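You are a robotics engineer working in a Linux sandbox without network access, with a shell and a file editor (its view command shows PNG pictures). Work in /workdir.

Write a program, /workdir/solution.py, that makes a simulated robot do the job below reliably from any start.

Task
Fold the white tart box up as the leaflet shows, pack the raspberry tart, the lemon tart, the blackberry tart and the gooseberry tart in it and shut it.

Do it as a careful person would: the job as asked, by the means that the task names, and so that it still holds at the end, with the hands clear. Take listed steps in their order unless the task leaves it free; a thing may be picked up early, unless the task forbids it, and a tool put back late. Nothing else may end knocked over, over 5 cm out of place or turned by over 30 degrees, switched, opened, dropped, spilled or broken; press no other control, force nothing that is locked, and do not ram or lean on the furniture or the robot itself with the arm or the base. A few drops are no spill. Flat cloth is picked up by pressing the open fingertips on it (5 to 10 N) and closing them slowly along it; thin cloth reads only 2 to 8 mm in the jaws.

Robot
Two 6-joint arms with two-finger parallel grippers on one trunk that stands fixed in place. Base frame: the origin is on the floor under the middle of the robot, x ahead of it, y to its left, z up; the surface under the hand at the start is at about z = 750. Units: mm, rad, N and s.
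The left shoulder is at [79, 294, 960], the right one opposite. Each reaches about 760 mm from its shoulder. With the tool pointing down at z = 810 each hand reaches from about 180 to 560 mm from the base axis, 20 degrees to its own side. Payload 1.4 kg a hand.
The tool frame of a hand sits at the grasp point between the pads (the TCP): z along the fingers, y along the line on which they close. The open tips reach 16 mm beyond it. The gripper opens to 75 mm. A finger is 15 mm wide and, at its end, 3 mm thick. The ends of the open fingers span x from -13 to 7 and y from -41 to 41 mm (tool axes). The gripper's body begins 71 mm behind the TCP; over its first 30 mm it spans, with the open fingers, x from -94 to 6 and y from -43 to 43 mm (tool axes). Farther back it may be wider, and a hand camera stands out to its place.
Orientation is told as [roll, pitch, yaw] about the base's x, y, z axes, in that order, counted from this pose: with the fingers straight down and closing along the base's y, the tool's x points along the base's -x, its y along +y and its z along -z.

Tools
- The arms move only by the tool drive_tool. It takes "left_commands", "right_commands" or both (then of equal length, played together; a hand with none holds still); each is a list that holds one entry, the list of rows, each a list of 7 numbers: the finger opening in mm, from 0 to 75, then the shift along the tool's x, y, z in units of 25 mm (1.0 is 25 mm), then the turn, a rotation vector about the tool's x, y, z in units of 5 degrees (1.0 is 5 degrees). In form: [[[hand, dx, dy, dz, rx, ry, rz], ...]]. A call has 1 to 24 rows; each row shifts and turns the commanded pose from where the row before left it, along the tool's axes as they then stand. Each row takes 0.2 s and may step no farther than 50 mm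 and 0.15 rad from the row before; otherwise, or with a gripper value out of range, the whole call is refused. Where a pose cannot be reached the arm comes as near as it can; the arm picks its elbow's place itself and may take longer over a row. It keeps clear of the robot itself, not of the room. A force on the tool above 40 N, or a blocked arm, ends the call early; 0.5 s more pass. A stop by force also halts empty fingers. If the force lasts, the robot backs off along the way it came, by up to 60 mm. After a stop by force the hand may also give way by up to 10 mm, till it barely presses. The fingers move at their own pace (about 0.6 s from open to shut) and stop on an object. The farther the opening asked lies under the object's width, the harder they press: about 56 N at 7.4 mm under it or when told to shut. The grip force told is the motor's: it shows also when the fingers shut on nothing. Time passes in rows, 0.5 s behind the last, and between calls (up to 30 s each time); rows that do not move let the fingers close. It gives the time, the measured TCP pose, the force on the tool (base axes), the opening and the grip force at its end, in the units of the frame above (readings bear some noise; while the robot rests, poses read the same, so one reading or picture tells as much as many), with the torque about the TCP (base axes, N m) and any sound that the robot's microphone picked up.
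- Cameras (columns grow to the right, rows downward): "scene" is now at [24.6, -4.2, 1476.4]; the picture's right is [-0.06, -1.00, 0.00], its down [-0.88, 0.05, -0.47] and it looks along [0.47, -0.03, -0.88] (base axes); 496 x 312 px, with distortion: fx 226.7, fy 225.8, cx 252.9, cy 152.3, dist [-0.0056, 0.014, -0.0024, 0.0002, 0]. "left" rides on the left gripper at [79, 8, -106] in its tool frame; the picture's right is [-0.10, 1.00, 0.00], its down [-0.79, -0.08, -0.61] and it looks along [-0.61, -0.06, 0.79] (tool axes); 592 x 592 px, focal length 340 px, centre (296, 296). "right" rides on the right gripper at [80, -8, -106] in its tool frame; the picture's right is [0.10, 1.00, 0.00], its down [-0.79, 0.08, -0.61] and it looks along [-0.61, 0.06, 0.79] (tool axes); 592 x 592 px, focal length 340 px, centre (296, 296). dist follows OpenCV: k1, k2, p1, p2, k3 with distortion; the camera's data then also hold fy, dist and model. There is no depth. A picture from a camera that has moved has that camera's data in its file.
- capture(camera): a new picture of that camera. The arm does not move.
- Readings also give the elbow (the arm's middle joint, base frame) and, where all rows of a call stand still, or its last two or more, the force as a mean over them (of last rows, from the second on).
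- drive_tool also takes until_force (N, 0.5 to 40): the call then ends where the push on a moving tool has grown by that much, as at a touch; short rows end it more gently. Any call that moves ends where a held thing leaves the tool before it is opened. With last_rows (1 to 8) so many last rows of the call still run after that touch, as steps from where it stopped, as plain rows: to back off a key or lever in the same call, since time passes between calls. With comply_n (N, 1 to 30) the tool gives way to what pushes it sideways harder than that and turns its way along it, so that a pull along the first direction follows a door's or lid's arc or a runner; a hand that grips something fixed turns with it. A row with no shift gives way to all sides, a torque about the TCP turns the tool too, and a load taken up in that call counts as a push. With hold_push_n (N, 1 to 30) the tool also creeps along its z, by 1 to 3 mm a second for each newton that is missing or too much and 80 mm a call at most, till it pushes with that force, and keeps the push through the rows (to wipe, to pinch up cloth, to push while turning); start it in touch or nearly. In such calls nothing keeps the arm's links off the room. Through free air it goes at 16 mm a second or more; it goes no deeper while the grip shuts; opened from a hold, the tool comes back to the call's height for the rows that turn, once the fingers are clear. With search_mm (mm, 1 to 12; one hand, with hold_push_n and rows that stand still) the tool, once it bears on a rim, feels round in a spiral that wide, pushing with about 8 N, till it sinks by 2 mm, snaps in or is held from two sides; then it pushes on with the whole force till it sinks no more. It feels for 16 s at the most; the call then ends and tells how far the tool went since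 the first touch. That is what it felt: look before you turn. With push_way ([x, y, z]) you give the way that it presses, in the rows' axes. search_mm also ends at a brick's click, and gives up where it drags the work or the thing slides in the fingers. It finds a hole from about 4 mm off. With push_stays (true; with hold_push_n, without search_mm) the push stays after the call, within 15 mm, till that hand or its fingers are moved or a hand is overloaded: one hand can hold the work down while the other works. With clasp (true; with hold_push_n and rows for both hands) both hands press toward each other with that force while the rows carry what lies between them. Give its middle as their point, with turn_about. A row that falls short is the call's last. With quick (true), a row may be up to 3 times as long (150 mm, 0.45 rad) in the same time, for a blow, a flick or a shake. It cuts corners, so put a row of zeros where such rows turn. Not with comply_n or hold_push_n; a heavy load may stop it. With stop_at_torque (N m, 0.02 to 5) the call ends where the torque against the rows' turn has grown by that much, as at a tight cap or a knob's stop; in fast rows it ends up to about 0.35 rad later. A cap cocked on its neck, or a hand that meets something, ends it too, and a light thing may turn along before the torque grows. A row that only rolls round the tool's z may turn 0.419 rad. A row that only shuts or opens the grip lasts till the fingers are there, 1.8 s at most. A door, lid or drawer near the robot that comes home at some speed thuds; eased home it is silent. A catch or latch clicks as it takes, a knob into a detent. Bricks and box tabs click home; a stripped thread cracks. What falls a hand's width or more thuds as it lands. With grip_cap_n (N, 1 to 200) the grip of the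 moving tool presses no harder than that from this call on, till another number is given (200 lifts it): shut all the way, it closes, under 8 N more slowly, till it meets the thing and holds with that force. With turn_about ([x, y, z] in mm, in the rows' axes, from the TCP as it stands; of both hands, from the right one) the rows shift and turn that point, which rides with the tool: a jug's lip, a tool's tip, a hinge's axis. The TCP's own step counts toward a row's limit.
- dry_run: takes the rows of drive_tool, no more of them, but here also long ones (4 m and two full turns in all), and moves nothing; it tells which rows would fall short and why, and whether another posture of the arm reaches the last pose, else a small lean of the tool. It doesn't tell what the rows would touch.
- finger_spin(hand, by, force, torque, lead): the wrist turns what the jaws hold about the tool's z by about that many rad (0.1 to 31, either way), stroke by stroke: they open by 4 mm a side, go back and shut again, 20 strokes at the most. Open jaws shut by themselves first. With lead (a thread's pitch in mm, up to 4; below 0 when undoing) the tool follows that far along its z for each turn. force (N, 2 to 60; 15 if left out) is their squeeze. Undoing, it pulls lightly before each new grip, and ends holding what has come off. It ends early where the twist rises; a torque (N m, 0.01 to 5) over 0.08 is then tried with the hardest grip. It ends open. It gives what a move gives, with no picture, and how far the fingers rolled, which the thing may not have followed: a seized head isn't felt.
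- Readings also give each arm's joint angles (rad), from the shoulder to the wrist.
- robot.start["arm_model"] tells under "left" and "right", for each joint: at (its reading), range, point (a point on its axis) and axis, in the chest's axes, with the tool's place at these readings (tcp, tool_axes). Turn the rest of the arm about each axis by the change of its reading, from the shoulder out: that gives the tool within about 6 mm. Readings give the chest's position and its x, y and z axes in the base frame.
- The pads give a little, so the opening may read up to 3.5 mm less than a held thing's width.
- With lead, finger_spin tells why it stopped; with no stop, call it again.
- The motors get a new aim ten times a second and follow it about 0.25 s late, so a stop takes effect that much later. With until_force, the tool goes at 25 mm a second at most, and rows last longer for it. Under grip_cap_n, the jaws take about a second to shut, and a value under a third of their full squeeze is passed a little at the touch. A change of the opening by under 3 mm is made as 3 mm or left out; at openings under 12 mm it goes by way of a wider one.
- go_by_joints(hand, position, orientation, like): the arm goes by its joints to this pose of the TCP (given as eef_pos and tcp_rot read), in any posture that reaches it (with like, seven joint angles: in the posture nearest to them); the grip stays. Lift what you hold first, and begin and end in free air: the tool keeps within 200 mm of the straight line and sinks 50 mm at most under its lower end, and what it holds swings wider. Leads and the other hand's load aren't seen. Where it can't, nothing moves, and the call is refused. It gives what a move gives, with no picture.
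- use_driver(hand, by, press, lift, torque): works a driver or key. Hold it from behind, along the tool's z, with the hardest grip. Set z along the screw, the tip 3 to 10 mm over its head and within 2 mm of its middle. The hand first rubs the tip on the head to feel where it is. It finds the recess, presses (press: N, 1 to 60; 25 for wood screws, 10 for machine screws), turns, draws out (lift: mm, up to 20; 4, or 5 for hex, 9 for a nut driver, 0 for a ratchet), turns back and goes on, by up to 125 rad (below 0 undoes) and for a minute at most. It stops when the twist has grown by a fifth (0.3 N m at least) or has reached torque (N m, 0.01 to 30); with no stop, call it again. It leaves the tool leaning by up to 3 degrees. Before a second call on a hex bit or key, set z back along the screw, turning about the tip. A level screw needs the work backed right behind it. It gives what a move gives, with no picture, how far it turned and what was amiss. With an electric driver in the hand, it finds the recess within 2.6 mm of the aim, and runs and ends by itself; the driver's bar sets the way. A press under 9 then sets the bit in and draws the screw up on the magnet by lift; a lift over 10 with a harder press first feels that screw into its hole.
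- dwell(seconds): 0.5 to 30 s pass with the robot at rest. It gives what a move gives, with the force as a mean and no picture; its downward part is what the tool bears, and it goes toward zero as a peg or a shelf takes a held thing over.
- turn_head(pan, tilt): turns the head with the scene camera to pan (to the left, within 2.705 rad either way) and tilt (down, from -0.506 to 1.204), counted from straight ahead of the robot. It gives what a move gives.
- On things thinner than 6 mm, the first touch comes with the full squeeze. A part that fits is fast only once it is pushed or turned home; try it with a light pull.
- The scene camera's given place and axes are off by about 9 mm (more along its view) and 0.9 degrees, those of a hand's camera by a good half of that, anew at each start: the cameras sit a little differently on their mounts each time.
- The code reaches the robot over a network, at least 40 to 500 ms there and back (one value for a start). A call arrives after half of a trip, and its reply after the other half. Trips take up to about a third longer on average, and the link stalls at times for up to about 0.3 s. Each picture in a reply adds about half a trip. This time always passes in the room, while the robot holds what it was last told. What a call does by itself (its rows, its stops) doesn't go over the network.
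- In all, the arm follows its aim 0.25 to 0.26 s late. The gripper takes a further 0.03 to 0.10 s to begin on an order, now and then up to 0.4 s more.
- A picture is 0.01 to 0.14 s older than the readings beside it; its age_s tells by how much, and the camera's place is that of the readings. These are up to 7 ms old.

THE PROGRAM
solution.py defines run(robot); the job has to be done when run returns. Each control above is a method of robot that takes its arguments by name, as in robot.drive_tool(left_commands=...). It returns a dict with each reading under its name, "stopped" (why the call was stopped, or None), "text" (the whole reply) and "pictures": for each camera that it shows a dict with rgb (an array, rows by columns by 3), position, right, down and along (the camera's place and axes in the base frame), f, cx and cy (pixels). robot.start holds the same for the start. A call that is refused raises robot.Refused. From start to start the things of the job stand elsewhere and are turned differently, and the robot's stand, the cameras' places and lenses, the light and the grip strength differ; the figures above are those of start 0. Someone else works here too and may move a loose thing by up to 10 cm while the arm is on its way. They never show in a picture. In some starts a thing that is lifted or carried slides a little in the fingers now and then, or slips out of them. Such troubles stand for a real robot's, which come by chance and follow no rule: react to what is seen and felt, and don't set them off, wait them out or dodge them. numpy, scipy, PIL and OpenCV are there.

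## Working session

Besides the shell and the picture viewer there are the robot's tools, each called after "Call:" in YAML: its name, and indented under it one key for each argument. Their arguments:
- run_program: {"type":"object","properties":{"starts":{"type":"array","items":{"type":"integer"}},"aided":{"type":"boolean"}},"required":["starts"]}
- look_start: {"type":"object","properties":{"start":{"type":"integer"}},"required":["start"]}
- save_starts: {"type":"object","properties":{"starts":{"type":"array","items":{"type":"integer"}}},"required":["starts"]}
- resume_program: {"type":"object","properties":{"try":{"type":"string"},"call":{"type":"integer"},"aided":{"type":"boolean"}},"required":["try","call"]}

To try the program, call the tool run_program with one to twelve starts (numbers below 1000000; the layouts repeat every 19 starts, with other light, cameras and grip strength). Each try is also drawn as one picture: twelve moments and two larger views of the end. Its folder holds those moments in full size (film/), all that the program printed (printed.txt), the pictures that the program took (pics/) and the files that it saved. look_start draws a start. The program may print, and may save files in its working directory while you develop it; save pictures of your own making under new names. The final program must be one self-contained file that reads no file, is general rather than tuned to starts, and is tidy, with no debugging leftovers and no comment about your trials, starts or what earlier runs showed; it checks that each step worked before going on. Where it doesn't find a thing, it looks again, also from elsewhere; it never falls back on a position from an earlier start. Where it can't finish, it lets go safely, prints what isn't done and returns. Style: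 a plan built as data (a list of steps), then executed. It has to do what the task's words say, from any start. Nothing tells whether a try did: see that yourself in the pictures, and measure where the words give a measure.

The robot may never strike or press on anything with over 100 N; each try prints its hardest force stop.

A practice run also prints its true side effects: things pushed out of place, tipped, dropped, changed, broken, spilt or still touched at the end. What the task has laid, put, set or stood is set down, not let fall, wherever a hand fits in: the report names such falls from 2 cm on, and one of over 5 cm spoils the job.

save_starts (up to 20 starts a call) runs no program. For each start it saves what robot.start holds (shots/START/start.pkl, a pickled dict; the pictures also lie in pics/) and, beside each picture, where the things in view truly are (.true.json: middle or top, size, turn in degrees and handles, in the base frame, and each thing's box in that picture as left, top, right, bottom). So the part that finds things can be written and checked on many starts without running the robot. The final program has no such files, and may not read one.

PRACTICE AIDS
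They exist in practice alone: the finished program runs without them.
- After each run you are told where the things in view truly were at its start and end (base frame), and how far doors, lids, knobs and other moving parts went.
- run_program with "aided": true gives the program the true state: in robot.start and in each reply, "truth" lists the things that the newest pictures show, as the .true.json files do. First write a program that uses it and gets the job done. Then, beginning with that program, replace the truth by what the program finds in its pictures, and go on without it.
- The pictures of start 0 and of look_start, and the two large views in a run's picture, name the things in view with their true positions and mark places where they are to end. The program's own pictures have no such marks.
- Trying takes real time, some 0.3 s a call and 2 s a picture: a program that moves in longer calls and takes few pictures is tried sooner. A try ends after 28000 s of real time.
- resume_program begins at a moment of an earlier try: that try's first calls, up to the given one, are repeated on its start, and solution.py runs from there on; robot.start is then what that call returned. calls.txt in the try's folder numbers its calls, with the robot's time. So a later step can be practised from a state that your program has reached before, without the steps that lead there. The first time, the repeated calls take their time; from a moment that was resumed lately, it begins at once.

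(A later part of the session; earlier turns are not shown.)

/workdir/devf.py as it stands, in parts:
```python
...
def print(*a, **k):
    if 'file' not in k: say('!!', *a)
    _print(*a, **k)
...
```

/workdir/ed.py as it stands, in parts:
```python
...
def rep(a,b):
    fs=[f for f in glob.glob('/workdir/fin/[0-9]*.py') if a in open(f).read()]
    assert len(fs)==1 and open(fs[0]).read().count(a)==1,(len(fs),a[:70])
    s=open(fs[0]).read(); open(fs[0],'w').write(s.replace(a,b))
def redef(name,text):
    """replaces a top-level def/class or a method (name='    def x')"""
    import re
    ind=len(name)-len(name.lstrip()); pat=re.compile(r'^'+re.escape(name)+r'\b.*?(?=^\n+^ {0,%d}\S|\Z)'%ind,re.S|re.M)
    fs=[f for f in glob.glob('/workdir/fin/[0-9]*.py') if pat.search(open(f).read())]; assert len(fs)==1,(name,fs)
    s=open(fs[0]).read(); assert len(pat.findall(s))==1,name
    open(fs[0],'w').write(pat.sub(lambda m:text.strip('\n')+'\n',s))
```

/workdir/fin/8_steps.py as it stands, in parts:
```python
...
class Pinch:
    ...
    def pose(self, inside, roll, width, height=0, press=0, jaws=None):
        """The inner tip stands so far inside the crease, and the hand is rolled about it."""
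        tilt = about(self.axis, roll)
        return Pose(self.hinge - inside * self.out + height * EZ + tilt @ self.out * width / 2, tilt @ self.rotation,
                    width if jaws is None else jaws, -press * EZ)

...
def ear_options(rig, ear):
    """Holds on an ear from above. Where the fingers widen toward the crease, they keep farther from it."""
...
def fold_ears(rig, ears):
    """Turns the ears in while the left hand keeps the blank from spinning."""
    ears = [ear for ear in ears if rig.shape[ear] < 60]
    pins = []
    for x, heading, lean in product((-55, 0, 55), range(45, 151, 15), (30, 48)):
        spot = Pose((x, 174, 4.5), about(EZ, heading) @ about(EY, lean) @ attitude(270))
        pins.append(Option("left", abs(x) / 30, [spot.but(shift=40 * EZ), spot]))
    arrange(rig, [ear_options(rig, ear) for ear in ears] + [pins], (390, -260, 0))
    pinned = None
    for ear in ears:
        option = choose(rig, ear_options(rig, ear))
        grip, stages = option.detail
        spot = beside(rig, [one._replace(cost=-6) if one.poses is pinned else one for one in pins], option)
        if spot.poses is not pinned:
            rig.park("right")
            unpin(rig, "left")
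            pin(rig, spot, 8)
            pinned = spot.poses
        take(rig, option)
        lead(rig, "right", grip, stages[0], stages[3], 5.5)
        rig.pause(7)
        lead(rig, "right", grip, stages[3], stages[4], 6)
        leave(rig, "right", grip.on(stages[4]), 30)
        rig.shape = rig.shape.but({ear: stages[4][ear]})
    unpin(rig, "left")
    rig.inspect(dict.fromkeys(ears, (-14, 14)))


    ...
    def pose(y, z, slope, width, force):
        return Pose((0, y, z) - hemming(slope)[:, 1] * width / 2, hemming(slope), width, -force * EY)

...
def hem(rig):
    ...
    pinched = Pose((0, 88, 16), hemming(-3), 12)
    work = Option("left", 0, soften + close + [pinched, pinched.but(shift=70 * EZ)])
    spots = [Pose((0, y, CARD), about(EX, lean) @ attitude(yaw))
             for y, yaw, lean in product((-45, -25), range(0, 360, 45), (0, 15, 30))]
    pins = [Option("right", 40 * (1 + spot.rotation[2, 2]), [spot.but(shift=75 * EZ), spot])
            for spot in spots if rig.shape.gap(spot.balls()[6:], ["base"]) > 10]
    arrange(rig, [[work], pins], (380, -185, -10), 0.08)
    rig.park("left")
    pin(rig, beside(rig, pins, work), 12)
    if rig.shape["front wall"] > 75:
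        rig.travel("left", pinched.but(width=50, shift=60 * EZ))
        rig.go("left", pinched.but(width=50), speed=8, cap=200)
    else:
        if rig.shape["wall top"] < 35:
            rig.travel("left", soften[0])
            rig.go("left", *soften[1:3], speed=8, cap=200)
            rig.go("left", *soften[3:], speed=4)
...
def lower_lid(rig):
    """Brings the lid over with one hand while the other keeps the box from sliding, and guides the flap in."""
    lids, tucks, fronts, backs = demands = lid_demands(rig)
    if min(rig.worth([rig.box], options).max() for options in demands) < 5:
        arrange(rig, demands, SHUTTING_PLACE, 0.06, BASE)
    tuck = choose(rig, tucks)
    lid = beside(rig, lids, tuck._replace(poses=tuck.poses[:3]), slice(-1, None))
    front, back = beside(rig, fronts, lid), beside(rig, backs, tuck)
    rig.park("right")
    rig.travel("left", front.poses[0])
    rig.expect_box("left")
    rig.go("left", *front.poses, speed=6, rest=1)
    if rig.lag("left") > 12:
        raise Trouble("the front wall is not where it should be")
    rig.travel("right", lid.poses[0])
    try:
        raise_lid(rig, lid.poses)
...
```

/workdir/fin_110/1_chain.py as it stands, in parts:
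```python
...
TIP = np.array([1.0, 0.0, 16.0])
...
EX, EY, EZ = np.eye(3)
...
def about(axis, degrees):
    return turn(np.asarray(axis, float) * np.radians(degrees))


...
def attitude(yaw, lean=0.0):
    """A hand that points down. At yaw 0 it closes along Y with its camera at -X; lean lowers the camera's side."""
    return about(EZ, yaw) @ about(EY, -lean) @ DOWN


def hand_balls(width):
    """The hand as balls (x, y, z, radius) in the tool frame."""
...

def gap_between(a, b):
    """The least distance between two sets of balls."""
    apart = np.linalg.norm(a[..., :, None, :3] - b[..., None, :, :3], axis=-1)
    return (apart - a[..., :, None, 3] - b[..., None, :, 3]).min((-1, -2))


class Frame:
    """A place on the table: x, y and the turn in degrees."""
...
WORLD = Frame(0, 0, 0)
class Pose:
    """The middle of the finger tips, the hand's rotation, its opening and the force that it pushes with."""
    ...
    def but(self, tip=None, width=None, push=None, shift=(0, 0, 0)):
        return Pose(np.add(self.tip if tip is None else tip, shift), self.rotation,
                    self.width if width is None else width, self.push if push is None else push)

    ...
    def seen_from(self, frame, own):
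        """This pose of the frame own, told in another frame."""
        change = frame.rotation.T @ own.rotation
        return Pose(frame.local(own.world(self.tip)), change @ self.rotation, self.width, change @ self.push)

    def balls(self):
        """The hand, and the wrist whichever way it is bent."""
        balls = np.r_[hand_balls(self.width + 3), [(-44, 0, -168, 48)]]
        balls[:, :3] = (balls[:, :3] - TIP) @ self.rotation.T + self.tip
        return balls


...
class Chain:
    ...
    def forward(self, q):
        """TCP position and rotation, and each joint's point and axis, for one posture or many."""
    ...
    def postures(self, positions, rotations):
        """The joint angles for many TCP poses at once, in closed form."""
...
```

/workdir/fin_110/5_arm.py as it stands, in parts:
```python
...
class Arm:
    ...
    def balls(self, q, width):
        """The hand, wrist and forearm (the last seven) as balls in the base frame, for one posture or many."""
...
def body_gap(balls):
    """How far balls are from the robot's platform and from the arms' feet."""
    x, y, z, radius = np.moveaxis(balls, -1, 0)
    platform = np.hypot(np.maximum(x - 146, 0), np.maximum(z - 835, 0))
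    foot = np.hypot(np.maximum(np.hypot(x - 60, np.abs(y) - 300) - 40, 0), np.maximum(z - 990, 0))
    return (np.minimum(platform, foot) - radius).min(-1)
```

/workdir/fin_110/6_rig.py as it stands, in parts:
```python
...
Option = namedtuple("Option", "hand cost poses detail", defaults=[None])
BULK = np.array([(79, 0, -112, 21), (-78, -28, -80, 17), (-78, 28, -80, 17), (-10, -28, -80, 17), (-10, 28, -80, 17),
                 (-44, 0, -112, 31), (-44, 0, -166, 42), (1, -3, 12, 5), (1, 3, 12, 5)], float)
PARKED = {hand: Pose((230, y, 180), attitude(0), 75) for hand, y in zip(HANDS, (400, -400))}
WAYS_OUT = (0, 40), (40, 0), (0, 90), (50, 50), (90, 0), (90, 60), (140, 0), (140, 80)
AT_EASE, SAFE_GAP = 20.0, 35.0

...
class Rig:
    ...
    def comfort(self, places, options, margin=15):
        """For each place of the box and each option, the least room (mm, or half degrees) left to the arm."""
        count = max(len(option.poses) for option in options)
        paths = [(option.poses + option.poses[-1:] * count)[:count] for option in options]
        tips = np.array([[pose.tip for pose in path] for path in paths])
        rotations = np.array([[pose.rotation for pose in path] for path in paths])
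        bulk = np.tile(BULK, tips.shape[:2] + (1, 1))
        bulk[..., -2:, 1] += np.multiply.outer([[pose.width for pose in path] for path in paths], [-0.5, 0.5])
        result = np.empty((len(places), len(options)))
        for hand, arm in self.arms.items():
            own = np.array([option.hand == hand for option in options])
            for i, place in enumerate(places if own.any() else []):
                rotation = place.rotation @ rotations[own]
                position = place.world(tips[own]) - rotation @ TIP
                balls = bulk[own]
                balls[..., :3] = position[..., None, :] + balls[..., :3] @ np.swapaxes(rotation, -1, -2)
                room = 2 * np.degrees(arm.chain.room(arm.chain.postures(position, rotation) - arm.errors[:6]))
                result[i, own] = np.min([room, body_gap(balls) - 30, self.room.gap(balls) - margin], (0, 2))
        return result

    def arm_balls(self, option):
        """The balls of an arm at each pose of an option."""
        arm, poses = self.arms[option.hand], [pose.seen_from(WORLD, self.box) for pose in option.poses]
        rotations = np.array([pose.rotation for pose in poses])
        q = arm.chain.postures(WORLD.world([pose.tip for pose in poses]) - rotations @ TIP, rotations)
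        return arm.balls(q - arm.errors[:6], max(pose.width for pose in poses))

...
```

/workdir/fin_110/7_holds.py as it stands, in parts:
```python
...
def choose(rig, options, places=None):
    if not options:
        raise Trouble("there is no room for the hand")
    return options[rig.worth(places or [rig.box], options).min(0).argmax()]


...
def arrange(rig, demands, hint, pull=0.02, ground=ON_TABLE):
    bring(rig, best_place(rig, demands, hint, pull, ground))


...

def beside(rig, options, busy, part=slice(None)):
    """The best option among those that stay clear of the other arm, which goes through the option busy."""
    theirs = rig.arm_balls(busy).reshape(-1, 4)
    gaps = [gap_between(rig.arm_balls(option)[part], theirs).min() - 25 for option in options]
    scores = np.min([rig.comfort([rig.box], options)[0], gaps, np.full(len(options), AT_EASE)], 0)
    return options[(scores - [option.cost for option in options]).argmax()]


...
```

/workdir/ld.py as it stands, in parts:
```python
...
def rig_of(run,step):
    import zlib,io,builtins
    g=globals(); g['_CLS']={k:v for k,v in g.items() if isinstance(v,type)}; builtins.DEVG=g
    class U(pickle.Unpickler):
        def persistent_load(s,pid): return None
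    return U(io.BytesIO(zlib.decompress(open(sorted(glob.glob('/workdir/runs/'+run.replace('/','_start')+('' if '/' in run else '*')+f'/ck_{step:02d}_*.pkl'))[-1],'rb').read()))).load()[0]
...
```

```bash
cd /workdir; cat > t_pin.py <<'E'
from ld import *
rig=rig_of('111/2',4)
pins=[]
for x, heading, lean in product((-55, 0, 55), range(45, 151, 15), (30, 48)):
    spot = Pose((x, 174, 4.5), about(EZ, heading) @ about(EY, lean) @ attitude(270))
    pins.append(Option("left", abs(x) / 30, [spot.but(shift=40 * EZ), spot],(x,heading,lean)))
opts=[(e,o) for e in EARS for o in ear_options(rig,e)]
print([(e,o.detail[0].flip,round(o.cost)) for e,o in opts])
for pl in ((330,-285,0),(390,-260,0),(405,-185,16)):
    rig.box=Frame(*pl); print(pl, rig.comfort([rig.box],[o for e,o in opts]).round())
    c=rig.comfort([rig.box],pins)[0]
    for p,cc in zip(pins,c):
        if cc>0 and p.detail[1]%30==0 or p.detail[1]==45 and cc>0:
            hb=np.concatenate([q.balls() for q in p.poses])
            print(p.detail,round(cc),[int(gap_between(rig.arm_balls(p),rig.arm_balls(o).reshape(-1,4)).min()) for e,o in opts if 'front' in e],[int(gap_between(hb,np.concatenate([q.balls() for q in o.poses]))) for e,o in opts if 'front' in e])
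E
python3 t_pin.py | cut -c1-250
```

```text
[('far front ear', np.float64(1.0), 0), ('far front ear', np.float64(-1.0), 0), ('far back ear', np.float64(-1.0), 0), ('far back ear', np.float64(1.0), 3), ('near back ear', np.float64(1.0), 0), ('near back ear', np.float64(-1.0), 3), ('near front e
(330, -285, 0) [[ -75.   18. -103.   23.   24. -100.   23. -100.]]
(-55, 45, 30) 61 [-65, -30, -23, -16] [-38, -26, -20, -16]
(-55, 45, 48) 65 [-46, -50, -10, 1] [-30, -28, -10, 1]
(-55, 60, 30) 47 [-42, -29, -20, -18] [-24, -15, -20, -18]
(-55, 60, 48) 58 [-19, -18, -5, 8] [-19, 5, -5, 8]
(-55, 90, 30) 8 [-19, 1, -18, -2] [-17, 1, -14, -2]
(-55, 90, 48) 0 [5, 30, -4, 20] [5, 30, -3, 20]
(0, 45, 30) 19 [-70, -42, 2, 1] [-51, -59, 0, 1]
(0, 45, 48) 4 [-38, -20, 24, 32] [-36, -20, 23, 32]
(0, 60, 30) 69 [-61, -47, 4, 2] [-34, -38, 3, 2]
(0, 60, 48) 87 [-28, -6, 29, 32] [-28, -6, 24, 32]
(0, 90, 30) 59 [-19, -18, 3, -3] [-19, -16, 0, -3]
(0, 90, 48) 55 [-6, 3, 19, 30] [-6, 3, 19, 30]
(0, 120, 30) 39 [-5, 0, -25, -31] [-2, 0, -25, -31]
(0, 120, 48) 18 [17, 31, -20, -2] [20, 31, -20, -2]
(0, 150, 30) 5 [4, 1, -42, -24] [3, 2, -33, -24]
(0, 150, 48) 10 [29, 32, -26, -7] [24, 32, -26, -6]
(55, 60, 48) 27 [-27, -3, 57, 74] [-27, -3, 59, 74]
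(55, 90, 30) 104 [-26, -17, 10, 30] [-22, -17, 14, 30]
(55, 90, 48) 104 [-6, 4, 39, 56] [-6, 4, 39, 56]
(55, 120, 30) 80 [-20, -12, -16, 1] [-20, -12, -16, 1]
(55, 120, 48) 73 [-1, 16, -20, 1] [-1, 17, -20, 1]
(55, 150, 30) 17 [-18, -4, -41, -13] [-17, -4, -41, -12]
(55, 150, 48) 21 [-8, 15, -26, -7] [-8, 15, -26, -7]
(390, -260, 0) [[ -74.   16. -116.  -32.   75. -117.   71.  -97.]]
(-55, 45, 30) 35 [-61, -35, -22, -16] [-38, -26, -20, -16]
(-55, 45, 48) 24 [-40, -47, -10, 1] [-30, -28, -10, 1]
(-55, 60, 30) 72 [-46, -34, -20, -18] [-24, -15, -20, -18]
(-55, 60, 48) 86 [-19, -17, -5, 8] [-19, 5, -5, 8]
(-55, 90, 30) 64 [-19, 1, -18, -2] [-17, 1, -14, -2]
(-55, 90, 48) 60 [5, 30, -4, 20] [5, 30, -3, 20]
(-55, 120, 30) 43 [18, 24, -21, -2] [21, 25, -21, -2]
(-55, 120, 48) 23 [48, 56, -7, 4] [48, 56, -8, 4]
(-55, 150, 30) 10 [40, 45, -38, -30] [42, 45, -25, -11]
(-55, 150, 48) 15 [57, 76, -22, -4] [59, 76, -22, -4]
(0, 60, 30) 26 [-58, -44, 4, 2] [-34, -38, 3, 2]
(0, 60, 48) 40 [-28, -6, 29, 32] [-28, -6, 24, 32]
(0, 90, 30) 110 [-19, -17, 3, -3] [-19, -16, 0, -3]
(0, 90, 48) 85 [-6, 3, 19, 30] [-6, 3, 19, 30]
(0, 120, 30) 85 [-5, 0, -25, -31] [-2, 0, -25, -31]
(0, 120, 48) 78 [17, 31, -20, -2] [20, 31, -20, -2]
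(0, 150, 30) 22 [4, 1, -36, -24] [3, 2, -33, -24]
(0, 150, 48) 25 [29, 32, -26, -6] [24, 32, -26, -6]
(55, 90, 30) 63 [-22, -17, 10, 30] [-22, -17, 14, 30]
(55, 90, 48) 63 [-6, 4, 39, 56] [-6, 4, 39, 56]
(55, 120, 30) 88 [-20, -12, -16, 1] [-20, -12, -16, 1]
(55, 120, 48) 83 [-1, 16, -20, 1] [-1, 17, -20, 1]
(55, 150, 30) 31 [-18, -4, -41, -13] [-17, -4, -41, -12]
(55, 150, 48) 34 [-8, 15, -26, -7] [-8, 15, -26, -7]
(405, -185, 16) [[ -84.   24. -110.  -15.   63. -111.   47.  -90.]]
(-55, 45, 30) 74 [-65, -27, -25, -16] [-38, -26, -20, -16]
(-55, 45, 48) 77 [-48, -50, -10, 1] [-30, -28, -10, 1]
(-55, 60, 30) 52 [-39, -26, -23, -18] [-24, -15, -20, -18]
(-55, 60, 48) 55 [-19, -17, -5, 8] [-19, 5, -5, 8]
(-55, 90, 30) 21 [-19, 1, -18, -2] [-17, 1, -14, -2]
(-55, 90, 48) 6 [5, 30, -4, 20] [5, 30, -3, 20]
(-55, 120, 30) 14 [18, 24, -26, -2] [21, 25, -21, -2]
(0, 45, 30) 74 [-72, -43, 2, 1] [-51, -59, 0, 1]
(0, 45, 48) 66 [-36, -20, 24, 32] [-36, -20, 23, 32]
(0, 60, 30) 88 [-59, -50, 4, 2] [-34, -38, 3, 2]
(0, 60, 48) 54 [-28, -6, 29, 32] [-28, -6, 24, 32]
(0, 90, 30) 59 [-19, -18, 3, -3] [-19, -16, 0, -3]
(0, 90, 48) 35 [-6, 3, 19, 30] [-6, 3, 19, 30]
(0, 120, 30) 59 [-5, 0, -25, -31] [-2, 0, -25, -31]
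(0, 120, 48) 38 [17, 31, -20, -2] [20, 31, -20, -2]
(55, 45, 30) 48 [-50, -16, 40, 51] [-42, -16, 42, 51]
(55, 45, 48) 43 [-28, -5, 57, 78] [-28, -5, 61, 78]
(55, 60, 30) 66 [-42, -23, 41, 49] [-31, -23, 43, 49]
(55, 60, 48) 42 [-27, -3, 57, 74] [-27, -3, 59, 74]
(55, 90, 30) 45 [-25, -17, 10, 30] [-22, -17, 14, 30]
(55, 90, 48) 19 [-6, 4, 39, 56] [-6, 4, 39, 56]
(55, 120, 30) 36 [-20, -12, -16, 1] [-20, -12, -16, 1]
(55, 120, 48) 19 [-1, 16, -20, 1] [-1, 17, -20, 1]
(55, 150, 30) 5 [-18, -4, -41, -13] [-17, -4, -41, -12]
(55, 150, 48) 10 [-8, 14, -26, -7] [-8, 15, -26, -7]
```

```bash
cd /workdir; cp -r fin fin_111; cat ed.py; python3 - <<'E'
from ed import *
rep("""BULK = np.array([(79, 0, -112, 21), (-78, -28, -80, 17), (-78, 28, -80, 17), (-10, -28, -80, 17), (-10, 28, -80, 17),
                 (-44, 0, -112, 31), (-44, 0, -166, 42), (1, -3, 12, 5), (1, 3, 12, 5)], float)""",
"""BULK = np.array([(79, 0, -112, 21), (-78, -28, -80, 17), (-78, 28, -80, 17), (-10, -28, -80, 17), (-10, 28, -80, 17),
                 (-44, 0, -112, 31), (-44, 0, -166, 42), (-3, -10, -54, 10), (-3, 10, -54, 10), (-84, -10, -60, 11),
                 (-84, 10, -60, 11), (1, -3, 12, 5), (1, 3, 12, 5)], float)""")
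rep("""        bulk[..., -2:, 1] += np.multiply.outer([[pose.width for pose in path] for path in paths], [-0.5, 0.5])
""","""        bulk[..., -6:, 1] += np.multiply.outer([[pose.width for pose in path] for path in paths], [-0.5, 0.5] * 3)
""")
rep("""                balls = bulk[own]
                balls[..., :3] = position[..., None, :] + balls[..., :3] @ np.swapaxes(rotation, -1, -2)
                room = 2 * np.degrees(arm.chain.room(arm.chain.postures(position, rotation) - arm.errors[:6]))
                result[i, own] = np.min([room, body_gap(balls) - 30, self.room.gap(balls) - margin], (0, 2))
""","""                q = arm.chain.postures(position, rotation) - arm.errors[:6]
                true, read = placed(bulk[own], position, rotation), placed(bulk[own], *arm.chain.forward(q)[:2])
                result[i, own] = np.min([2 * np.degrees(arm.chain.room(q)), self.room.gap(true) - margin,
                                         body_gap(read) - BODY_MARGIN - 3 * self.attempt], (0, 2))
""")
rep("AT_EASE, SAFE_GAP = 20.0, 35.0","AT_EASE, SAFE_GAP, BODY_MARGIN = 20.0, 35.0, 34.0")
rep('''def gap_between(a, b):''','''def placed(balls, position, rotation):
    """Balls of the tool frame for a TCP pose, or for many."""
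    centres = balls[..., :3] @ np.swapaxes(rotation, -1, -2) + position[..., None, :]
    return np.concatenate([centres, np.broadcast_to(balls[..., 3:], centres[..., :1].shape)], -1)


def gap_between(a, b):''')
rep('''        balls = np.r_[hand_balls(self.width + 3), [(-44, 0, -168, 48)]]
        balls[:, :3] = (balls[:, :3] - TIP) @ self.rotation.T + self.tip
        return balls
''','''        balls = np.r_[hand_balls(self.width + 3), [(-44, 0, -168, 48)]]
        return placed(balls, self.tip - self.rotation @ TIP, self.rotation)
''')
E
cat > t_pin.py <<'E'
from ld import *
for run,pls in (('111/2',((330,-285,0),(350,-230,0))),('111/1',((390,-260,0),(405,-185,16)))):
  rig=rig_of(run,4); rig.attempt=0
  pins=[]
  for x, heading, lean, roll in product((-55, 0, 55), range(45, 151, 15), (30, 48,55),range(0,360,45)):
    spot = Pose((x, 174, 4.5), about(EZ, heading) @ about(EY, lean) @ attitude(roll))
    if rig.shape.gap(spot.balls()[4:],['inner wall','wall top'])>1: pins.append(Option("left", abs(x) / 30, [spot.but(shift=40 * EZ), spot],(x,heading,lean,roll)))
  opts=[(e,o) for e in EARS for o in ear_options(rig,e)]
  for pl in pls:
    rig.box=Frame(*pl); t=time.time(); print(pl, rig.comfort([rig.box],[o for e,o in opts]).round(),len(pins))
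    c=rig.comfort([rig.box],pins)[0]; print(time.time()-t)
    for k in (1,6):
        B=rig.arm_balls(opts[k][1]).reshape(-1,4)
        g=np.array([gap_between(rig.arm_balls(p),B).min() for p in pins]); s=np.minimum(c,g-25)
        print('  ',opts[k][0],[(pins[i].detail,round(c[i]),round(g[i])) for i in np.argsort(-s)[:5]])
E
python3 t_pin.py | cut -c1-250
```

```text
import glob
def rep(a,b):
    fs=[f for f in glob.glob('/workdir/fin/[0-9]*.py') if a in open(f).read()]
    assert len(fs)==1 and open(fs[0]).read().count(a)==1,(len(fs),a[:70])
    s=open(fs[0]).read(); open(fs[0],'w').write(s.replace(a,b))
def redef(name,text):
    """replaces a top-level def/class or a method (name='    def x')"""
    import re
    ind=len(name)-len(name.lstrip()); pat=re.compile(r'^'+re.escape(name)+r'\b.*?(?=^\n+^ {0,%d}\S|\Z)'%ind,re.S|re.M)
    fs=[f for f in glob.glob('/workdir/fin/[0-9]*.py') if pat.search(open(f).read())]; assert len(fs)==1,(name,fs)
    s=open(fs[0]).read(); assert len(pat.findall(s))==1,name
    open(fs[0],'w').write(pat.sub(lambda m:text.strip('\n')+'\n',s))
(330, -285, 0) [[ -75.   18. -103.   23.   -3. -100.   -1. -100.]] 406
0.00616908073425293
   far front ear [((0, 105, 55, 90), 18, 43), ((-55, 75, 55, 135), 10, 44), ((0, 105, 55, 270), 17, 33), ((55, 135, 55, 270), 47, 33), ((-55, 75, 48, 135), 7, 34)]
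   near front ear [((55, 75, 55, 270), 80, 59), ((55, 75, 48, 270), 93, 56), ((55, 60, 55, 270), 30, 59), ((55, 75, 55, 225), 82, 52), ((55, 60, 55, 225), 55, 52)]
(350, -230, 0) [[ -66.    5. -126.   18.   15. -128.   19. -118.]] 406
0.005205869674682617
   far front ear [((-55, 75, 55, 135), 29, 44), ((0, 105, 55, 90), 25, 43), ((0, 120, 55, 270), 21, 43), ((-55, 90, 55, 135), 13, 55), ((-55, 90, 48, 135), 13, 45)]
   near front ear [((55, 75, 55, 270), 58, 59), ((55, 60, 48, 270), 36, 57), ((55, 75, 48, 270), 78, 56), ((55, 60, 55, 270), 31, 59), ((55, 75, 55, 225), 39, 52)]
(390, -260, 0) [[ -77.   19. -114.   39.   24. -115.   54.  -94.]] 405
0.005479097366333008
   far front ear [((-55, 120, 48, 135), 32, 59), ((-55, 105, 48, 90), 24, 68), ((-55, 105, 55, 90), 22, 78), ((-55, 120, 55, 135), 22, 69), ((-55, 105, 30, 90), 22, 46)]
   near front ear [((55, 75, 48, 270), 23, 56), ((55, 90, 48, 270), 21, 40), ((55, 75, 55, 270), 14, 59), ((55, 90, 55, 270), 12, 47), ((0, 60, 55, 270), 23, 37)]
(405, -185, 16) [[ -87.   27. -108.   23.   68. -108.   27.  -93.]] 405
0.0051686763763427734
   far front ear [((0, 90, 55, 90), 15, 43), ((0, 105, 55, 90), 13, 44), ((0, 135, 55, 270), 9, 44), ((-55, 90, 48, 135), 8, 45), ((0, 135, 48, 270), 18, 32)]
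   near front ear [((55, 45, 30, 270), 15, 41), ((55, 60, 30, 270), 13, 41), ((55, 75, 30, 270), 13, 33), ((55, 90, 30, 225), 18, 26), ((55, 105, 48, 225), 1, 32)]
```

```bash
cd /workdir; python3 - <<'E'
from ed import *
redef('def beside','''
def beside(rig, options, busy, part=slice(None), place=None):
    """The options, burdened by how near they come to the other arm while that goes through the option busy."""
    theirs = rig.arm_balls(busy, place).reshape(-1, 4)
    return [option._replace(cost=option.cost + max(0, 45 - gap_between(rig.arm_balls(option, place)[part], theirs).min()))
            for option in options]
''')
rep('''    def arm_balls(self, option):
        """The balls of an arm at each pose of an option."""
        arm, poses = self.arms[option.hand], [pose.seen_from(WORLD, self.box) for pose in option.poses]
''','''    def arm_balls(self, option, place=None):
        """The balls of an arm at each pose of an option."""
        arm, poses = self.arms[option.hand], [pose.seen_from(WORLD, place or self.box) for pose in option.poses]
''')
rep('''    ears = [ear for ear in ears if rig.shape[ear] < 60]
    pins = []
    for x, heading, lean in product((-55, 0, 55), range(45, 151, 15), (30, 48)):
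        spot = Pose((x, 174, 4.5), about(EZ, heading) @ about(EY, lean) @ attitude(270))
        pins.append(Option("left", abs(x) / 30, [spot.but(shift=40 * EZ), spot]))
    arrange(rig, [ear_options(rig, ear) for ear in ears] + [pins], (390, -260, 0))
    pinned = None
    for ear in ears:
        option = choose(rig, ear_options(rig, ear))
        grip, stages = option.detail
        spot = beside(rig, [one._replace(cost=-6) if one.poses is pinned else one for one in pins], option)
''','''    ears, pins, hint = [ear for ear in ears if rig.shape[ear] < 60], [], (390, -260, 0)
    for x, heading, lean, roll in product((-55, 0, 55), range(45, 151, 15), (30, 45, 53), (90, 270)):
        spot = Pose((x, 174, 4.5), about(EZ, heading) @ about(EY, lean) @ attitude(roll))
        pins.append(Option("left", abs(x) / 30 + (lean > 50), [spot.but(shift=40 * EZ), spot]))
    holds = [ear_options(rig, ear) for ear in ears]
    helpers = [beside(rig, pins, choose(rig, options, [Frame(*hint)]), place=Frame(*hint)) for options in holds]
    arrange(rig, holds + helpers, hint)
    pinned = None
    for ear in ears:
        option = choose(rig, ear_options(rig, ear))
        grip, stages = option.detail
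        spot = choose(rig, beside(rig, [one._replace(cost=-6) if one.poses is pinned else one for one in pins], option))
''')
rep("    pin(rig, beside(rig, pins, work), 12)","    pin(rig, choose(rig, beside(rig, pins, work)), 12)")
rep('''    lid = beside(rig, lids, tuck._replace(poses=tuck.poses[:3]), slice(-1, None))
    front, back = beside(rig, fronts, lid), beside(rig, backs, tuck)
''','''    lid = choose(rig, beside(rig, lids, tuck._replace(poses=tuck.poses[:3]), slice(-1, None)))
    front, back = choose(rig, beside(rig, fronts, lid)), choose(rig, beside(rig, backs, tuck))
''')
s=open('devf.py').read()
import re
s=re.sub(r"traced\('beside'.*\n","",s); open('devf.py','w').write(s)
E
cat fin/3_vision.py | sed -n 95,327p
```

```text
def in_front(polygon, position, along):
    """The part of a polygon that lies before a camera."""
    depth = (polygon - position) @ along - 15
    kept = []
    for i in range(len(polygon)):
        if depth[i - 1] * depth[i] < 0:
            kept.append(polygon[i] + (polygon[i - 1] - polygon[i]) * depth[i] / (depth[i] - depth[i - 1]))
        if depth[i] >= 0:
            kept.append(polygon[i])
    return kept


class Outline:
    """Those edge samples of the card that a camera sees against the background or against a shaded face."""

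    def __init__(self, view, pose, box, shape, skip=()):
        points, out, normals = shape.edges()

        def pixels_of(shift):
            return view.project(box.world(points + shift), pose)

        pixels = pixels_of(0)
        tangent = pixels_of(np.cross(out, normals)) - pixels
        length = np.linalg.norm(tangent, axis=1) + 1e-9
        across = np.c_[-tangent[:, 1], tangent[:, 0]] / length[:, None]
        across *= np.sign(((pixels_of(out) - pixels) * across).sum(1))[:, None]
        points = points + normals * np.sign(((pixels_of(normals) - pixels) * across).sum(1))[:, None] * CARD / 2
        pixels, shaded = pixels_of(0), shape.shaded(box.local(pose[0]))
        covered, shade = view.silhouette(box, shape, pose), view.silhouette(box, shape, pose, shaded)

        def all_in(mask, *offsets):
            return np.all([view.at(mask, pixels + offset * across) for offset in offsets], 0)

        depth = (box.world(points) - pose[0]) @ pose[1][:, 2]
        seen = view.shows(box.world(points), pose, 8) & (depth > 30) & ~np.isin(OWNERS, list(skip))
        rim = np.isin(OWNERS, shaded) & all_in(covered & ~shade, 2, 4) & all_in(shade, -2)
        seen &= rim | all_in(~covered & ~view.dark, 2, 4)
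        backed, doubtful = (rim | all_in(view.backed, 3))[seen], all_in(shade, -2)[seen]
        across[rim] *= -1
        self.points, self.pixels, self.across, self.owners = points[seen], pixels[seen], across[seen], OWNERS[seen]
        self.scale, self.sure = view.focal / depth[seen], backed & ~doubtful
        self.weight = np.minimum(length[seen], 1.0) * np.where(backed, 1.0, 0.3) * np.where(doubtful, 0.6, 1.0)

    def nearest_steps(self, view, reach):
        """The strongest step from card to wood within reach (pixels) of each sample, and a weight for it."""
        offsets = np.arange(-reach - 1.5, reach + 1.51, 0.25)
        line = self.pixels[:, None] + self.across[:, None] * offsets[None, :, None]
        profile = np.maximum(map_coordinates(view.tone, [line[..., 1], line[..., 0]], order=1, mode="nearest"), -0.15)
        steps = profile[:, :-12] - profile[:, 12:]
        best, height = steps.argmax(1), steps.max(1)
        inner = profile[np.arange(len(best)), best]
        weight = np.clip(height / 0.45, 0, 1) * (height > 0.12) * (inner > 0.25) * (best > 0) * (best < steps.shape[1] - 1)
        return self.pixels + self.across * offsets[6:-6][best][:, None], weight


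class Fit:
    """The card's place and folds and the camera's pose, fitted to the card's edges in a picture.

    slack tells how unsure the place is (mm, mm, degrees), loose how unsure the named creases are (degrees).
    """

    def __init__(self, view, box, shape, slack, loose=(), skip=()):
        self.view, self.pose, self.box, self.shape = view, view.pose, box, shape
        self.loose, self.skip = dict(loose), skip
        self.first = np.r_[box.values, [shape[name] for name in self.loose]]
        self.prior = np.r_[slack, list(self.loose.values()), view.spread] ** -2.0
        self.covariance, self.share, self.length = np.diag(1 / self.prior), 0.0, 0.0

    def support(self):
        """The length of outline that is seen, less what should be seen and isn't and less for a far move."""
        moved = self.departure(0)[:3] ** 2 @ self.prior[:3]
        return self.length * (2.5 - 1.5 / max(self.share, 0.1)) - 40 * moved

    def departure(self, change):
        """How far all unknowns have come from their first guesses."""
        own = np.r_[self.box.values, np.array([self.shape[name] for name in self.loose]) + change] - self.first
        return np.r_[own, rotvec(self.pose[1] @ self.view.pose[1].T), self.pose[0] - self.view.pose[0]]

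    def motions(self, outline):
        """How each loose crease moves each sample."""
        motions = np.zeros(outline.points.shape + (len(self.loose),))
        for k, name in enumerate(self.loose):
            motions[..., k] = self.shape.motion(name, outline.points, outline.owners)
        return motions

    def misses(self, outline, found, motions, change):
        """How far the samples lie from the steps found for them, and how the unknowns move them."""
        (position, rotation), across = self.pose, outline.across
        points = self.box.world(outline.points + motions @ change)
        local = (points - position) @ rotation
        pull = np.c_[across, -(across * local[:, :2]).sum(1) / local[:, 2]] / local[:, 2:] @ rotation.T
        pull *= self.view.focal
        jac = np.c_[pull[:, :2], np.radians(np.cross(points - self.box.origin, pull)[:, 2]),
                    np.einsum("ni,nik->nk", pull @ self.box.rotation, motions),
                    np.cross(pull, points - position), -pull]
        return ((self.view.project(points, self.pose) - found) * across).sum(1), jac

    def refine(self, *reaches):
        """Draws the outline onto the edges within ever smaller reaches (mm)."""
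        for reach in reaches:
            outline = Outline(self.view, self.pose, self.box, self.shape, self.skip)
            if len(outline.points) < 10:
                self.share = self.length = 0.0
                break
            pixels = max(2.5, round(reach * np.median(outline.scale)))
            found, weight = outline.nearest_steps(self.view, pixels)
            motions, change = self.motions(outline), np.zeros(len(self.loose))
            for _ in range(3):
                miss, jac = self.misses(outline, found, motions, change)
                trust = weight * outline.weight / (4 + 4 * (miss / max(pixels / 4, 0.8, outline.scale.mean() * 0.7)) ** 2)
                self.covariance = np.linalg.inv(np.diag(self.prior) + jac.T @ (jac * trust[:, None]))
                step = -self.covariance @ (self.prior * self.departure(change) + jac.T @ (trust * miss))
                self.box, change = Frame(*(self.box.values + step[:3])), change + step[3:-6]
                self.pose = self.pose[0] + step[-3:], turn(step[-6:-3]) @ self.pose[1]
            hits = (np.abs(miss) < 1.0 + outline.scale) & (weight > 0)
            self.length, self.share = 4.0 * hits.sum(), hits.sum() / max((hits | outline.sure).sum(), 20)
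            self.shape = self.shape.but({name: self.shape[name] + more for name, more in zip(self.loose, change)})
        return self

    def foresee(self):
        """How unsure the place (mm) and creases (degrees) would stay after this picture, and the outline's length."""
        outline = Outline(self.view, self.pose, self.box, self.shape)
        jac = self.misses(outline, outline.pixels, self.motions(outline), np.zeros(len(self.loose)))[1]
        weight = outline.weight * (outline.weight > 0.3)
        information = np.diag(self.prior) + jac.T @ (jac * weight[:, None]) / 16
        return np.sqrt(np.diag(np.linalg.inv(information))[:-6]), 4 * weight.sum()

    def likely(self, shape, name, angles):
        """The three of these angles of a crease at which the card covers more card and less wood than nearby."""
        view, votes = self.view, self.view.votes()
        totals = np.array([votes[view.bright_part(self.box, shape.but({name: angle}), self.pose)].sum()
                           for angle in angles])
        peaks = np.flatnonzero((totals >= np.r_[totals[1:], -np.inf]) & (totals > np.r_[-np.inf, totals[:-1]]))
        return angles[peaks[np.argsort(-totals[peaks])[:3]]]


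def spread_of(reach, step):
    return np.arange(-round(reach / step), round(reach / step) + 1) * step


def align(view, box, shape, reach, swing, skip=()):
    """Fits the card in one picture when it may have slid by reach (mm) and turned by swing (degrees)."""
    slack, outline = [reach, reach, swing], Outline(view, view.pose, box, shape, skip)
    if len(outline.points) < 10:
        return Fit(view, box, shape, slack, skip=skip)
    scale = np.percentile(outline.scale, 75)
    step = max(min(reach / 8, 14), 2 / scale)
    some = slice(None, None, len(outline.points) // 100 + 1)
    outward = np.c_[outline.across, np.zeros(len(outline.across))] @ view.pose[1].T @ box.rotation
    outward *= (0.8 * step * scale / outline.scale)[:, None]
    pairs = np.array([outline.points - outward, outline.points + outward])[:, some]
    pivot = np.average(outline.points, 0, outline.scale ** 2) * [1, 1, 0]
    smooth = cv2.GaussianBlur(np.clip(view.tone, 0.2, 0.7), (0, 0), 0.4 * step * scale)
    smooth[view.hidden] = smooth[[0, -1]] = smooth[:, [0, -1]] = np.nan
    shifts = np.array([(x, y, 0) for x, y in product(spread_of(reach, step), repeat=2)])
    places, scores = [], []
    for yaw in box.values[2] + spread_of(swing, step / 2.8):
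        origins = box.world(pivot) + shifts - about(EZ, yaw) @ pivot
        inner, outer = view.at(smooth, view.project((pairs @ about(EZ, yaw).T)[:, None] + origins[:, None]))
        scores.append(np.nan_to_num(inner - outer) @ outline.weight[some])
        places.append(np.c_[origins[:, :2], np.full(len(origins), yaw)])
    places, scores = np.concatenate(places), np.concatenate(scores)
    fits = [Fit(view, box, shape, slack, skip=skip).refine(8, 5, 3, 2, 2)]
    while len(fits) < 5 and not (len(fits) > 1 and reach < 50 and fits[-1].share > 0.85):
        best = places[scores.argmax()]
        scores[np.linalg.norm((places - best) * [1, 1, 2.8], axis=1) < 2.5 * step] = -np.inf
        fits.append(Fit(view, box, shape, slack, skip=skip))
        fits[-1].box = Frame(*best)
        fits[-1].refine(2 * step, 1.2 * step, 0.7 * step, 2, 2)
    return max(fits, key=Fit.support)


def locate(view, box, shape, reach, swing, unsure):
    """Fits the card in a picture; unsure gives the range of angles for creases that may be anywhere."""
    if 4 < shape["back wall"] < 75:
        unsure = {"back wall": (shape["back wall"] - 15, shape["back wall"] + 12)} | unsure
    loose = {name: 2.5 for name, panel in PANELS.items() if panel.parent and (shape[name] or shape[panel.parent])}
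    loose |= {"lid": 5.0} if "back wall" in unsure else {}
    loose |= dict.fromkeys(unsure, 8.0)
    skip = {kin for name in unsure for kin in family(name)}
    rough = max((align(view, box, shape, reach, swing, left_out) for left_out in [(), skip][:1 + bool(skip)]),
                key=Fit.support)

    def attempt(guess, start):
        fit = Fit(view, box, guess, [reach, reach, swing], loose)
        fit.box, fit.pose = start.box, start.pose
        return fit.refine(7, 5, 3, 2, 2)

    def merit(fit):
        return fit.support() - 3 * sum(min(abs(fit.shape[name] - shape[name]), 30) for name in unsure)

    best = attempt(shape, rough)
    for name, (low, high) in unsure.items():
        angles = rough.likely(best.shape, name, np.arange(low, high + 1, 4.0))
        guesses = [best.shape.but({name: angle}) for angle in angles if abs(angle - best.shape[name]) > 3]
        best = max([best] + [attempt(guess, rough) for guess in guesses], key=merit)
        if best.share < 0.85 and len(family(name)) > 1:
            guesses = [best.shape.but({name: angle}) for angle in np.arange(low, high + 1, 6.0)]
            best = max([best] + [attempt(guess, align(view, box, guess, reach, swing)) for guess in guesses], key=merit)
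    tones = view.tone[view.bright_part(best.box, best.shape, best.pose) & ~view.hidden & ~view.dark]
    if best.share < 0.7 or best.length < 160 or (tones > 0.45).sum() < 0.55 * len(tones):
        raise Trouble("the box is not where it should be")
    return best


def ambiguity(view, box, shape, unsure):
    """How easily the creases' angles may be taken for quite other ones in this view."""
    own, total = view.silhouette(box, shape), 0.0
    pixel = (np.linalg.norm(box.origin - view.pose[0]) / view.focal) ** 2
    for name, (low, high) in unsure.items():
        others = [view.silhouette(box, shape.but({name: angle})) for angle in np.arange(low, high + 1, 12)
                  if abs(angle - shape[name]) > 15]
        areas = [((other != own) & view.backed & ~view.hidden).sum() * pixel for other in others]
        total += 1500 / (min(areas, default=np.inf) + 200)
    return total


def find_finger_tips(pictures):
    """The pixels of the two open finger tips, from pictures with changing backgrounds."""
    value = np.median([cv2.GaussianBlur(rgb.max(2).astype(np.float32), (0, 0), 0.6) for rgb in pictures], 0)
    tips = []
    for left in (140, 330):
        window = cv2.resize(value[210:330, left:left + 120], None, fx=4, fy=4, interpolation=cv2.INTER_LINEAR)
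        level = (np.percentile(window, 4) + np.percentile(window, 70)) / 2
        _, labels = cv2.connectedComponents((window < level).astype(np.uint8))
        lowest = labels[-1][labels[-1] > 0]
        if not len(lowest):
            return None
        rows, columns = np.nonzero(labels == np.bincount(lowest).argmax())
        if rows.min() < 8:
            return None
        tips.append([left + (columns[rows <= rows.min() + 10].mean() - 1.5) / 4, 210 + (rows.min() - 2) / 4])
    return np.array(tips)
```

```bash
cd /workdir; for s in 0 1 2 5; do echo "-- $s"; grep -n -B1 "^? " runs/111_start$s/log.txt | cut -c1-100 | grep -v "^--"; done; cat ov.py | head -30
```

```text
-- 0
344- #320 r g[-4,-134,202] e[3,-2,-1] w73.8 G0 F[-1,-7,-3] B[486,-130,-54]z799 BW32 FBe88 FFe90 FS90
345:? #321 locate failed r45 B[486,-130,-54]z799 BW32 FBe88 FFe90 FS90 FW90 FWg100 IW99 NBe87 NFe90 
346- #322 r g[-11,-109,202] e[2,-3,0] w73.8 G0 F[-1,-6,-2] B[486,-130,-54]z799 BW32 FBe88 FFe90 FS90
347:? #323 locate failed r45 B[486,-130,-54]z799 BW32 FBe88 FFe90 FS90 FW90 FWg100 IW99 NBe87 NFe90 
354- #326 r g[-84,0,83] e[1,-2,4] w55.9 G0 F[1,-8,0] B[488,-118,-51]z783 BW32 FBe88 FFe90 FS90 FW90 
355:? #327 locate failed r25 B[488,-118,-51]z782 BW32 FBe88 FFe90 FS90 FW90 FWg100 IW99 NBe87 NFe90 
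-- 1
115- #117 r g[85,0,83] e[-2,-3,1] w56.0 G0 F[-5,1,1] B[376,-246,33] FBe-17 FFe-16 FS88 NS47
116:? #118 locate failed r25 B[376,-246,33] FBe-17 FFe-16 FS88 NS47
-- 2
-- 5
334- #314 r g[-41,-156,208] e[0,0,-1] w74.9 G0 F[0,0,-1] B[474,-92,-43]z800 BW32 FBe87 FFe90 FS90 FW
335:? #315 locate failed r45 B[474,-92,-43]z800 BW32 FBe87 FFe90 FS90 FW90 FWg64 IW99 NBe88 NFe90 NS
350- #328 r g[15,-147,210] e[1,-2,0] w74.1 G0 F[2,1,-1] B[482,-94,-47]z800 BW32 FBe87 FFe90 FS90 FW9
351:? #329 locate failed r45 B[482,-94,-47]z800 BW32 FBe87 FFe90 FS90 FW90 FWg99 IW99 NBe88 NFe90 NS
352- #330 r g[-11,-103,210] e[0,-2,0] w74.1 G0 F[-1,-4,-2] B[482,-94,-47]z800 BW32 FBe87 FFe90 FS90 
353:? #331 locate failed r45 B[482,-94,-47]z800 BW32 FBe87 FFe90 FS90 FW90 FWg99 IW99 NBe88 NFe90 NS
359- #334 r g[-84,0,83] e[-4,-2,3] w56.2 G0 F[2,-10,0] B[485,-79,-44]z771 BW32 FBe87 FFe90 FS90 FW90
360:? #335 locate failed r25 B[486,-77,-44]z761 BW32 FBe87 FFe90 FS90 FW90 FWg99 IW99 NBe88 NFe90 NS
"""ov.py RUN n,n,.. [size]: recorded views with the true card (green) and the refitted one (red)"""
exec(open('/workdir/rm.py').read().split("if __name__")[0])
MINE = {'NS': 'near side', 'FS': 'far side', 'NFe': 'near front ear', 'FFe': 'far front ear', 'NBe': 'near back ear', 'FBe': 'far back ear', 'FW': 'front wall', 'WT': 'wall top', 'IW': 'inner wall', 'BW': 'back wall', 'LID': 'lid', 'NW': 'near wing', 'FWg': 'far wing', 'FL': 'flap'}
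def truth(r): b=r['B']; return Frame(b['centre'][0],b['centre'][1],b['yaw']%360-180),Shape({MINE[k]:v for k,v in r['A'].items()})
def cases(run):
    R=recs(run); L={r['n']:r['args'] for r in R if r['control']=='locate'}
    return [(r,L.get(r['n'])) for r in R if r['control']=='view']
def refit(r,args): 
    v=view_of(r); return v,locate(v,Frame(*r['box']),Shape(r['angles']),*args)
def draw(v,items,size=400,crop=True):
    im=np.ascontiguousarray(v.rgb[...,::-1]); k=4 if v.size[0]<500 else 2; im=cv2.resize(im,None,fx=k,fy=k,interpolation=cv2.INTER_CUBIC); P=[]
    for box,shape,pose,c in items:
        o=Outline(v,pose,box,shape)
        for p in o.pixels: cv2.circle(im,tuple(np.round((p+.5)*k-.5).astype(int).tolist()),1,c,-1); P.append((p+.5)*k)
    if crop and P:
        P=np.array(P); c=(P.min(0)+P.max(0))/2; s=(P.max(0)-P.min(0)).max()+40; im=cv2.getRectSubPix(im,(int(s),int(s)),tuple(c.tolist()))
    return cv2.resize(im,(size,size),interpolation=cv2.INTER_AREA)
if sys.argv[0].endswith('ov.py'):
    ns=[int(x) for x in sys.argv[2].split(',')]; T=[]; size=int(sys.argv[3]) if len(sys.argv)>3 else 450
    for r,args in cases(sys.argv[1]):
        if r['n'] in ns:
            v=view_of(r); it=[(*truth(r),v.pose,(0,160,0))] if r['B'] else []
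            try: f=refit(r,args)[1]; it.append((f.box,f.shape,f.pose,(0,0,255)))
            except Exception as e: print(r['n'],repr(e)); it.append((Frame(*r['box']),Shape(r['angles']),v.pose,(255,0,0)))
            T.append(draw(v,it,size,'full' not in sys.argv))
    mont(T,min(len(T),3 if len(T)!=4 else 2))
```

```bash
cd /workdir; sed -i 's/R=recs(run); L=/R=list(recs(run)); L=/' ov.py; python3 ov.py 111/1 118,119 400 full; cp v/a.png v/b1.png; python3 ov.py 111/0 321,323,327 400 full; cp v/a.png v/b2.png;  python3 ov.py 111/5 315,329,335 400 full; python3 -c "
import cv2,numpy as np
a,b,c=[cv2.imread('v/'+f+'.png') for f in ('b1','b2','a')]
a=np.hstack([a,np.zeros((400,1200-a.shape[1],3),np.uint8)]); cv2.imwrite('v/a.png',np.vstack([a,b,c]))"; ./N 111/0 317 330 | ./C
```

```text
#317 dwell B[486,-130,-54]z800 BW32 FWg168 NW102
#318 r g[71,-240,10] e[1,1,3] w69 G0 F[2,-1,15]
#319 r g[74,-217,143] e[-3,2,1] w73 G0 F[1,1,-3] B[486,-130,-54]z799
#320 r g[-4,-134,202] e[3,-2,-1] w73 G0 F[-1,-7,-3]
? #321 locate failed r45
#322 r g[-11,-109,202] e[2,-3,0] w73 G0 F[-1,-6,-2]
? #323 locate failed r45
#324 r g[72,-370,180] e[0,-1,2] w73 G0 F[2,3,1]
= #325 scene r140 share0.79 len1144 moved[5,-27,-13] err[7,-23,-13] cam[0,0,0] BW=17/32 FWg=103/100
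== 12 fold the flap in #325 t883
* best_place [493,-153,-67]->[410,-80,-24] hint(410, -130, 0) worth[20] space27
* choose right comfort24 cost0 near side al0 lean0 f-1
! travel share right 0.31
#326 r g[-84,0,83] e[1,-2,4] w55 G0 F[1,-8,0] B[488,-118,-51]z783
? #327 locate failed r25 B[488,-118,-51]z782
!! fold the flap in: the box is not where it should be
#328 r g[-83,-2,87] e[3,0,4] w69 G0 F[1,-6,-2] B[493,-114,-51] BW35
#328 r g[-83,-2,87] e[3,0,4] w69 G0 F[1,-6,-2]
! travel share right 0.31
#329 r g[128,-338,180] e[-1,-3,1] w74 G0 F[2,1,1]
= #330 scene r140 share0.87 len1876 moved[-9,33,16] err[-8,-6,-1] cam[0,0,0] FL=2/1Traceback (most recent call last):
  File "/workdir/ov.py", line 20, in <module>
    for r,args in cases(sys.argv[1]):
                  ~~~~~^^^^^^^^^^^^^
  File "/workdir/ov.py", line 6, in cases
    R=list(recs(run)); L={r['n']:r['args'] for r in R if r['control']=='locate'}
           ~~~~^^^^^
  File "<string>", line 9, in recs
IndexError: list index out of range
Traceback (most recent call last):
  File "/workdir/ov.py", line 20, in <module>
    for r,args in cases(sys.argv[1]):
                  ~~~~~^^^^^^^^^^^^^
  File "/workdir/ov.py", line 6, in cases
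    R=list(recs(run)); L={r['n']:r['args'] for r in R if r['control']=='locate'}
           ~~~~^^^^^
  File "<string>", line 9, in recs
IndexError: list index out of range
Traceback (most recent call last):
  File "/workdir/ov.py", line 20, in <module>
    for r,args in cases(sys.argv[1]):
                  ~~~~~^^^^^^^^^^^^^
  File "/workdir/ov.py", line 6, in cases
    R=list(recs(run)); L={r['n']:r['args'] for r in R if r['control']=='locate'}
           ~~~~^^^^^
  File "<string>", line 9, in recs
IndexError: list index out of range
Traceback (most recent call last):
  File "<string>", line 4, in <module>
    a=np.hstack([a,np.zeros((400,1200-a.shape[1],3),np.uint8)]); cv2.imwrite('v/a.png',np.vstack([a,b,c]))
                   ~~~~~~~~^^^^^^^^^^^^^^^^^^^^^^^^^^^^^^^^^^
ValueError: negative dimensions are not allowed
```

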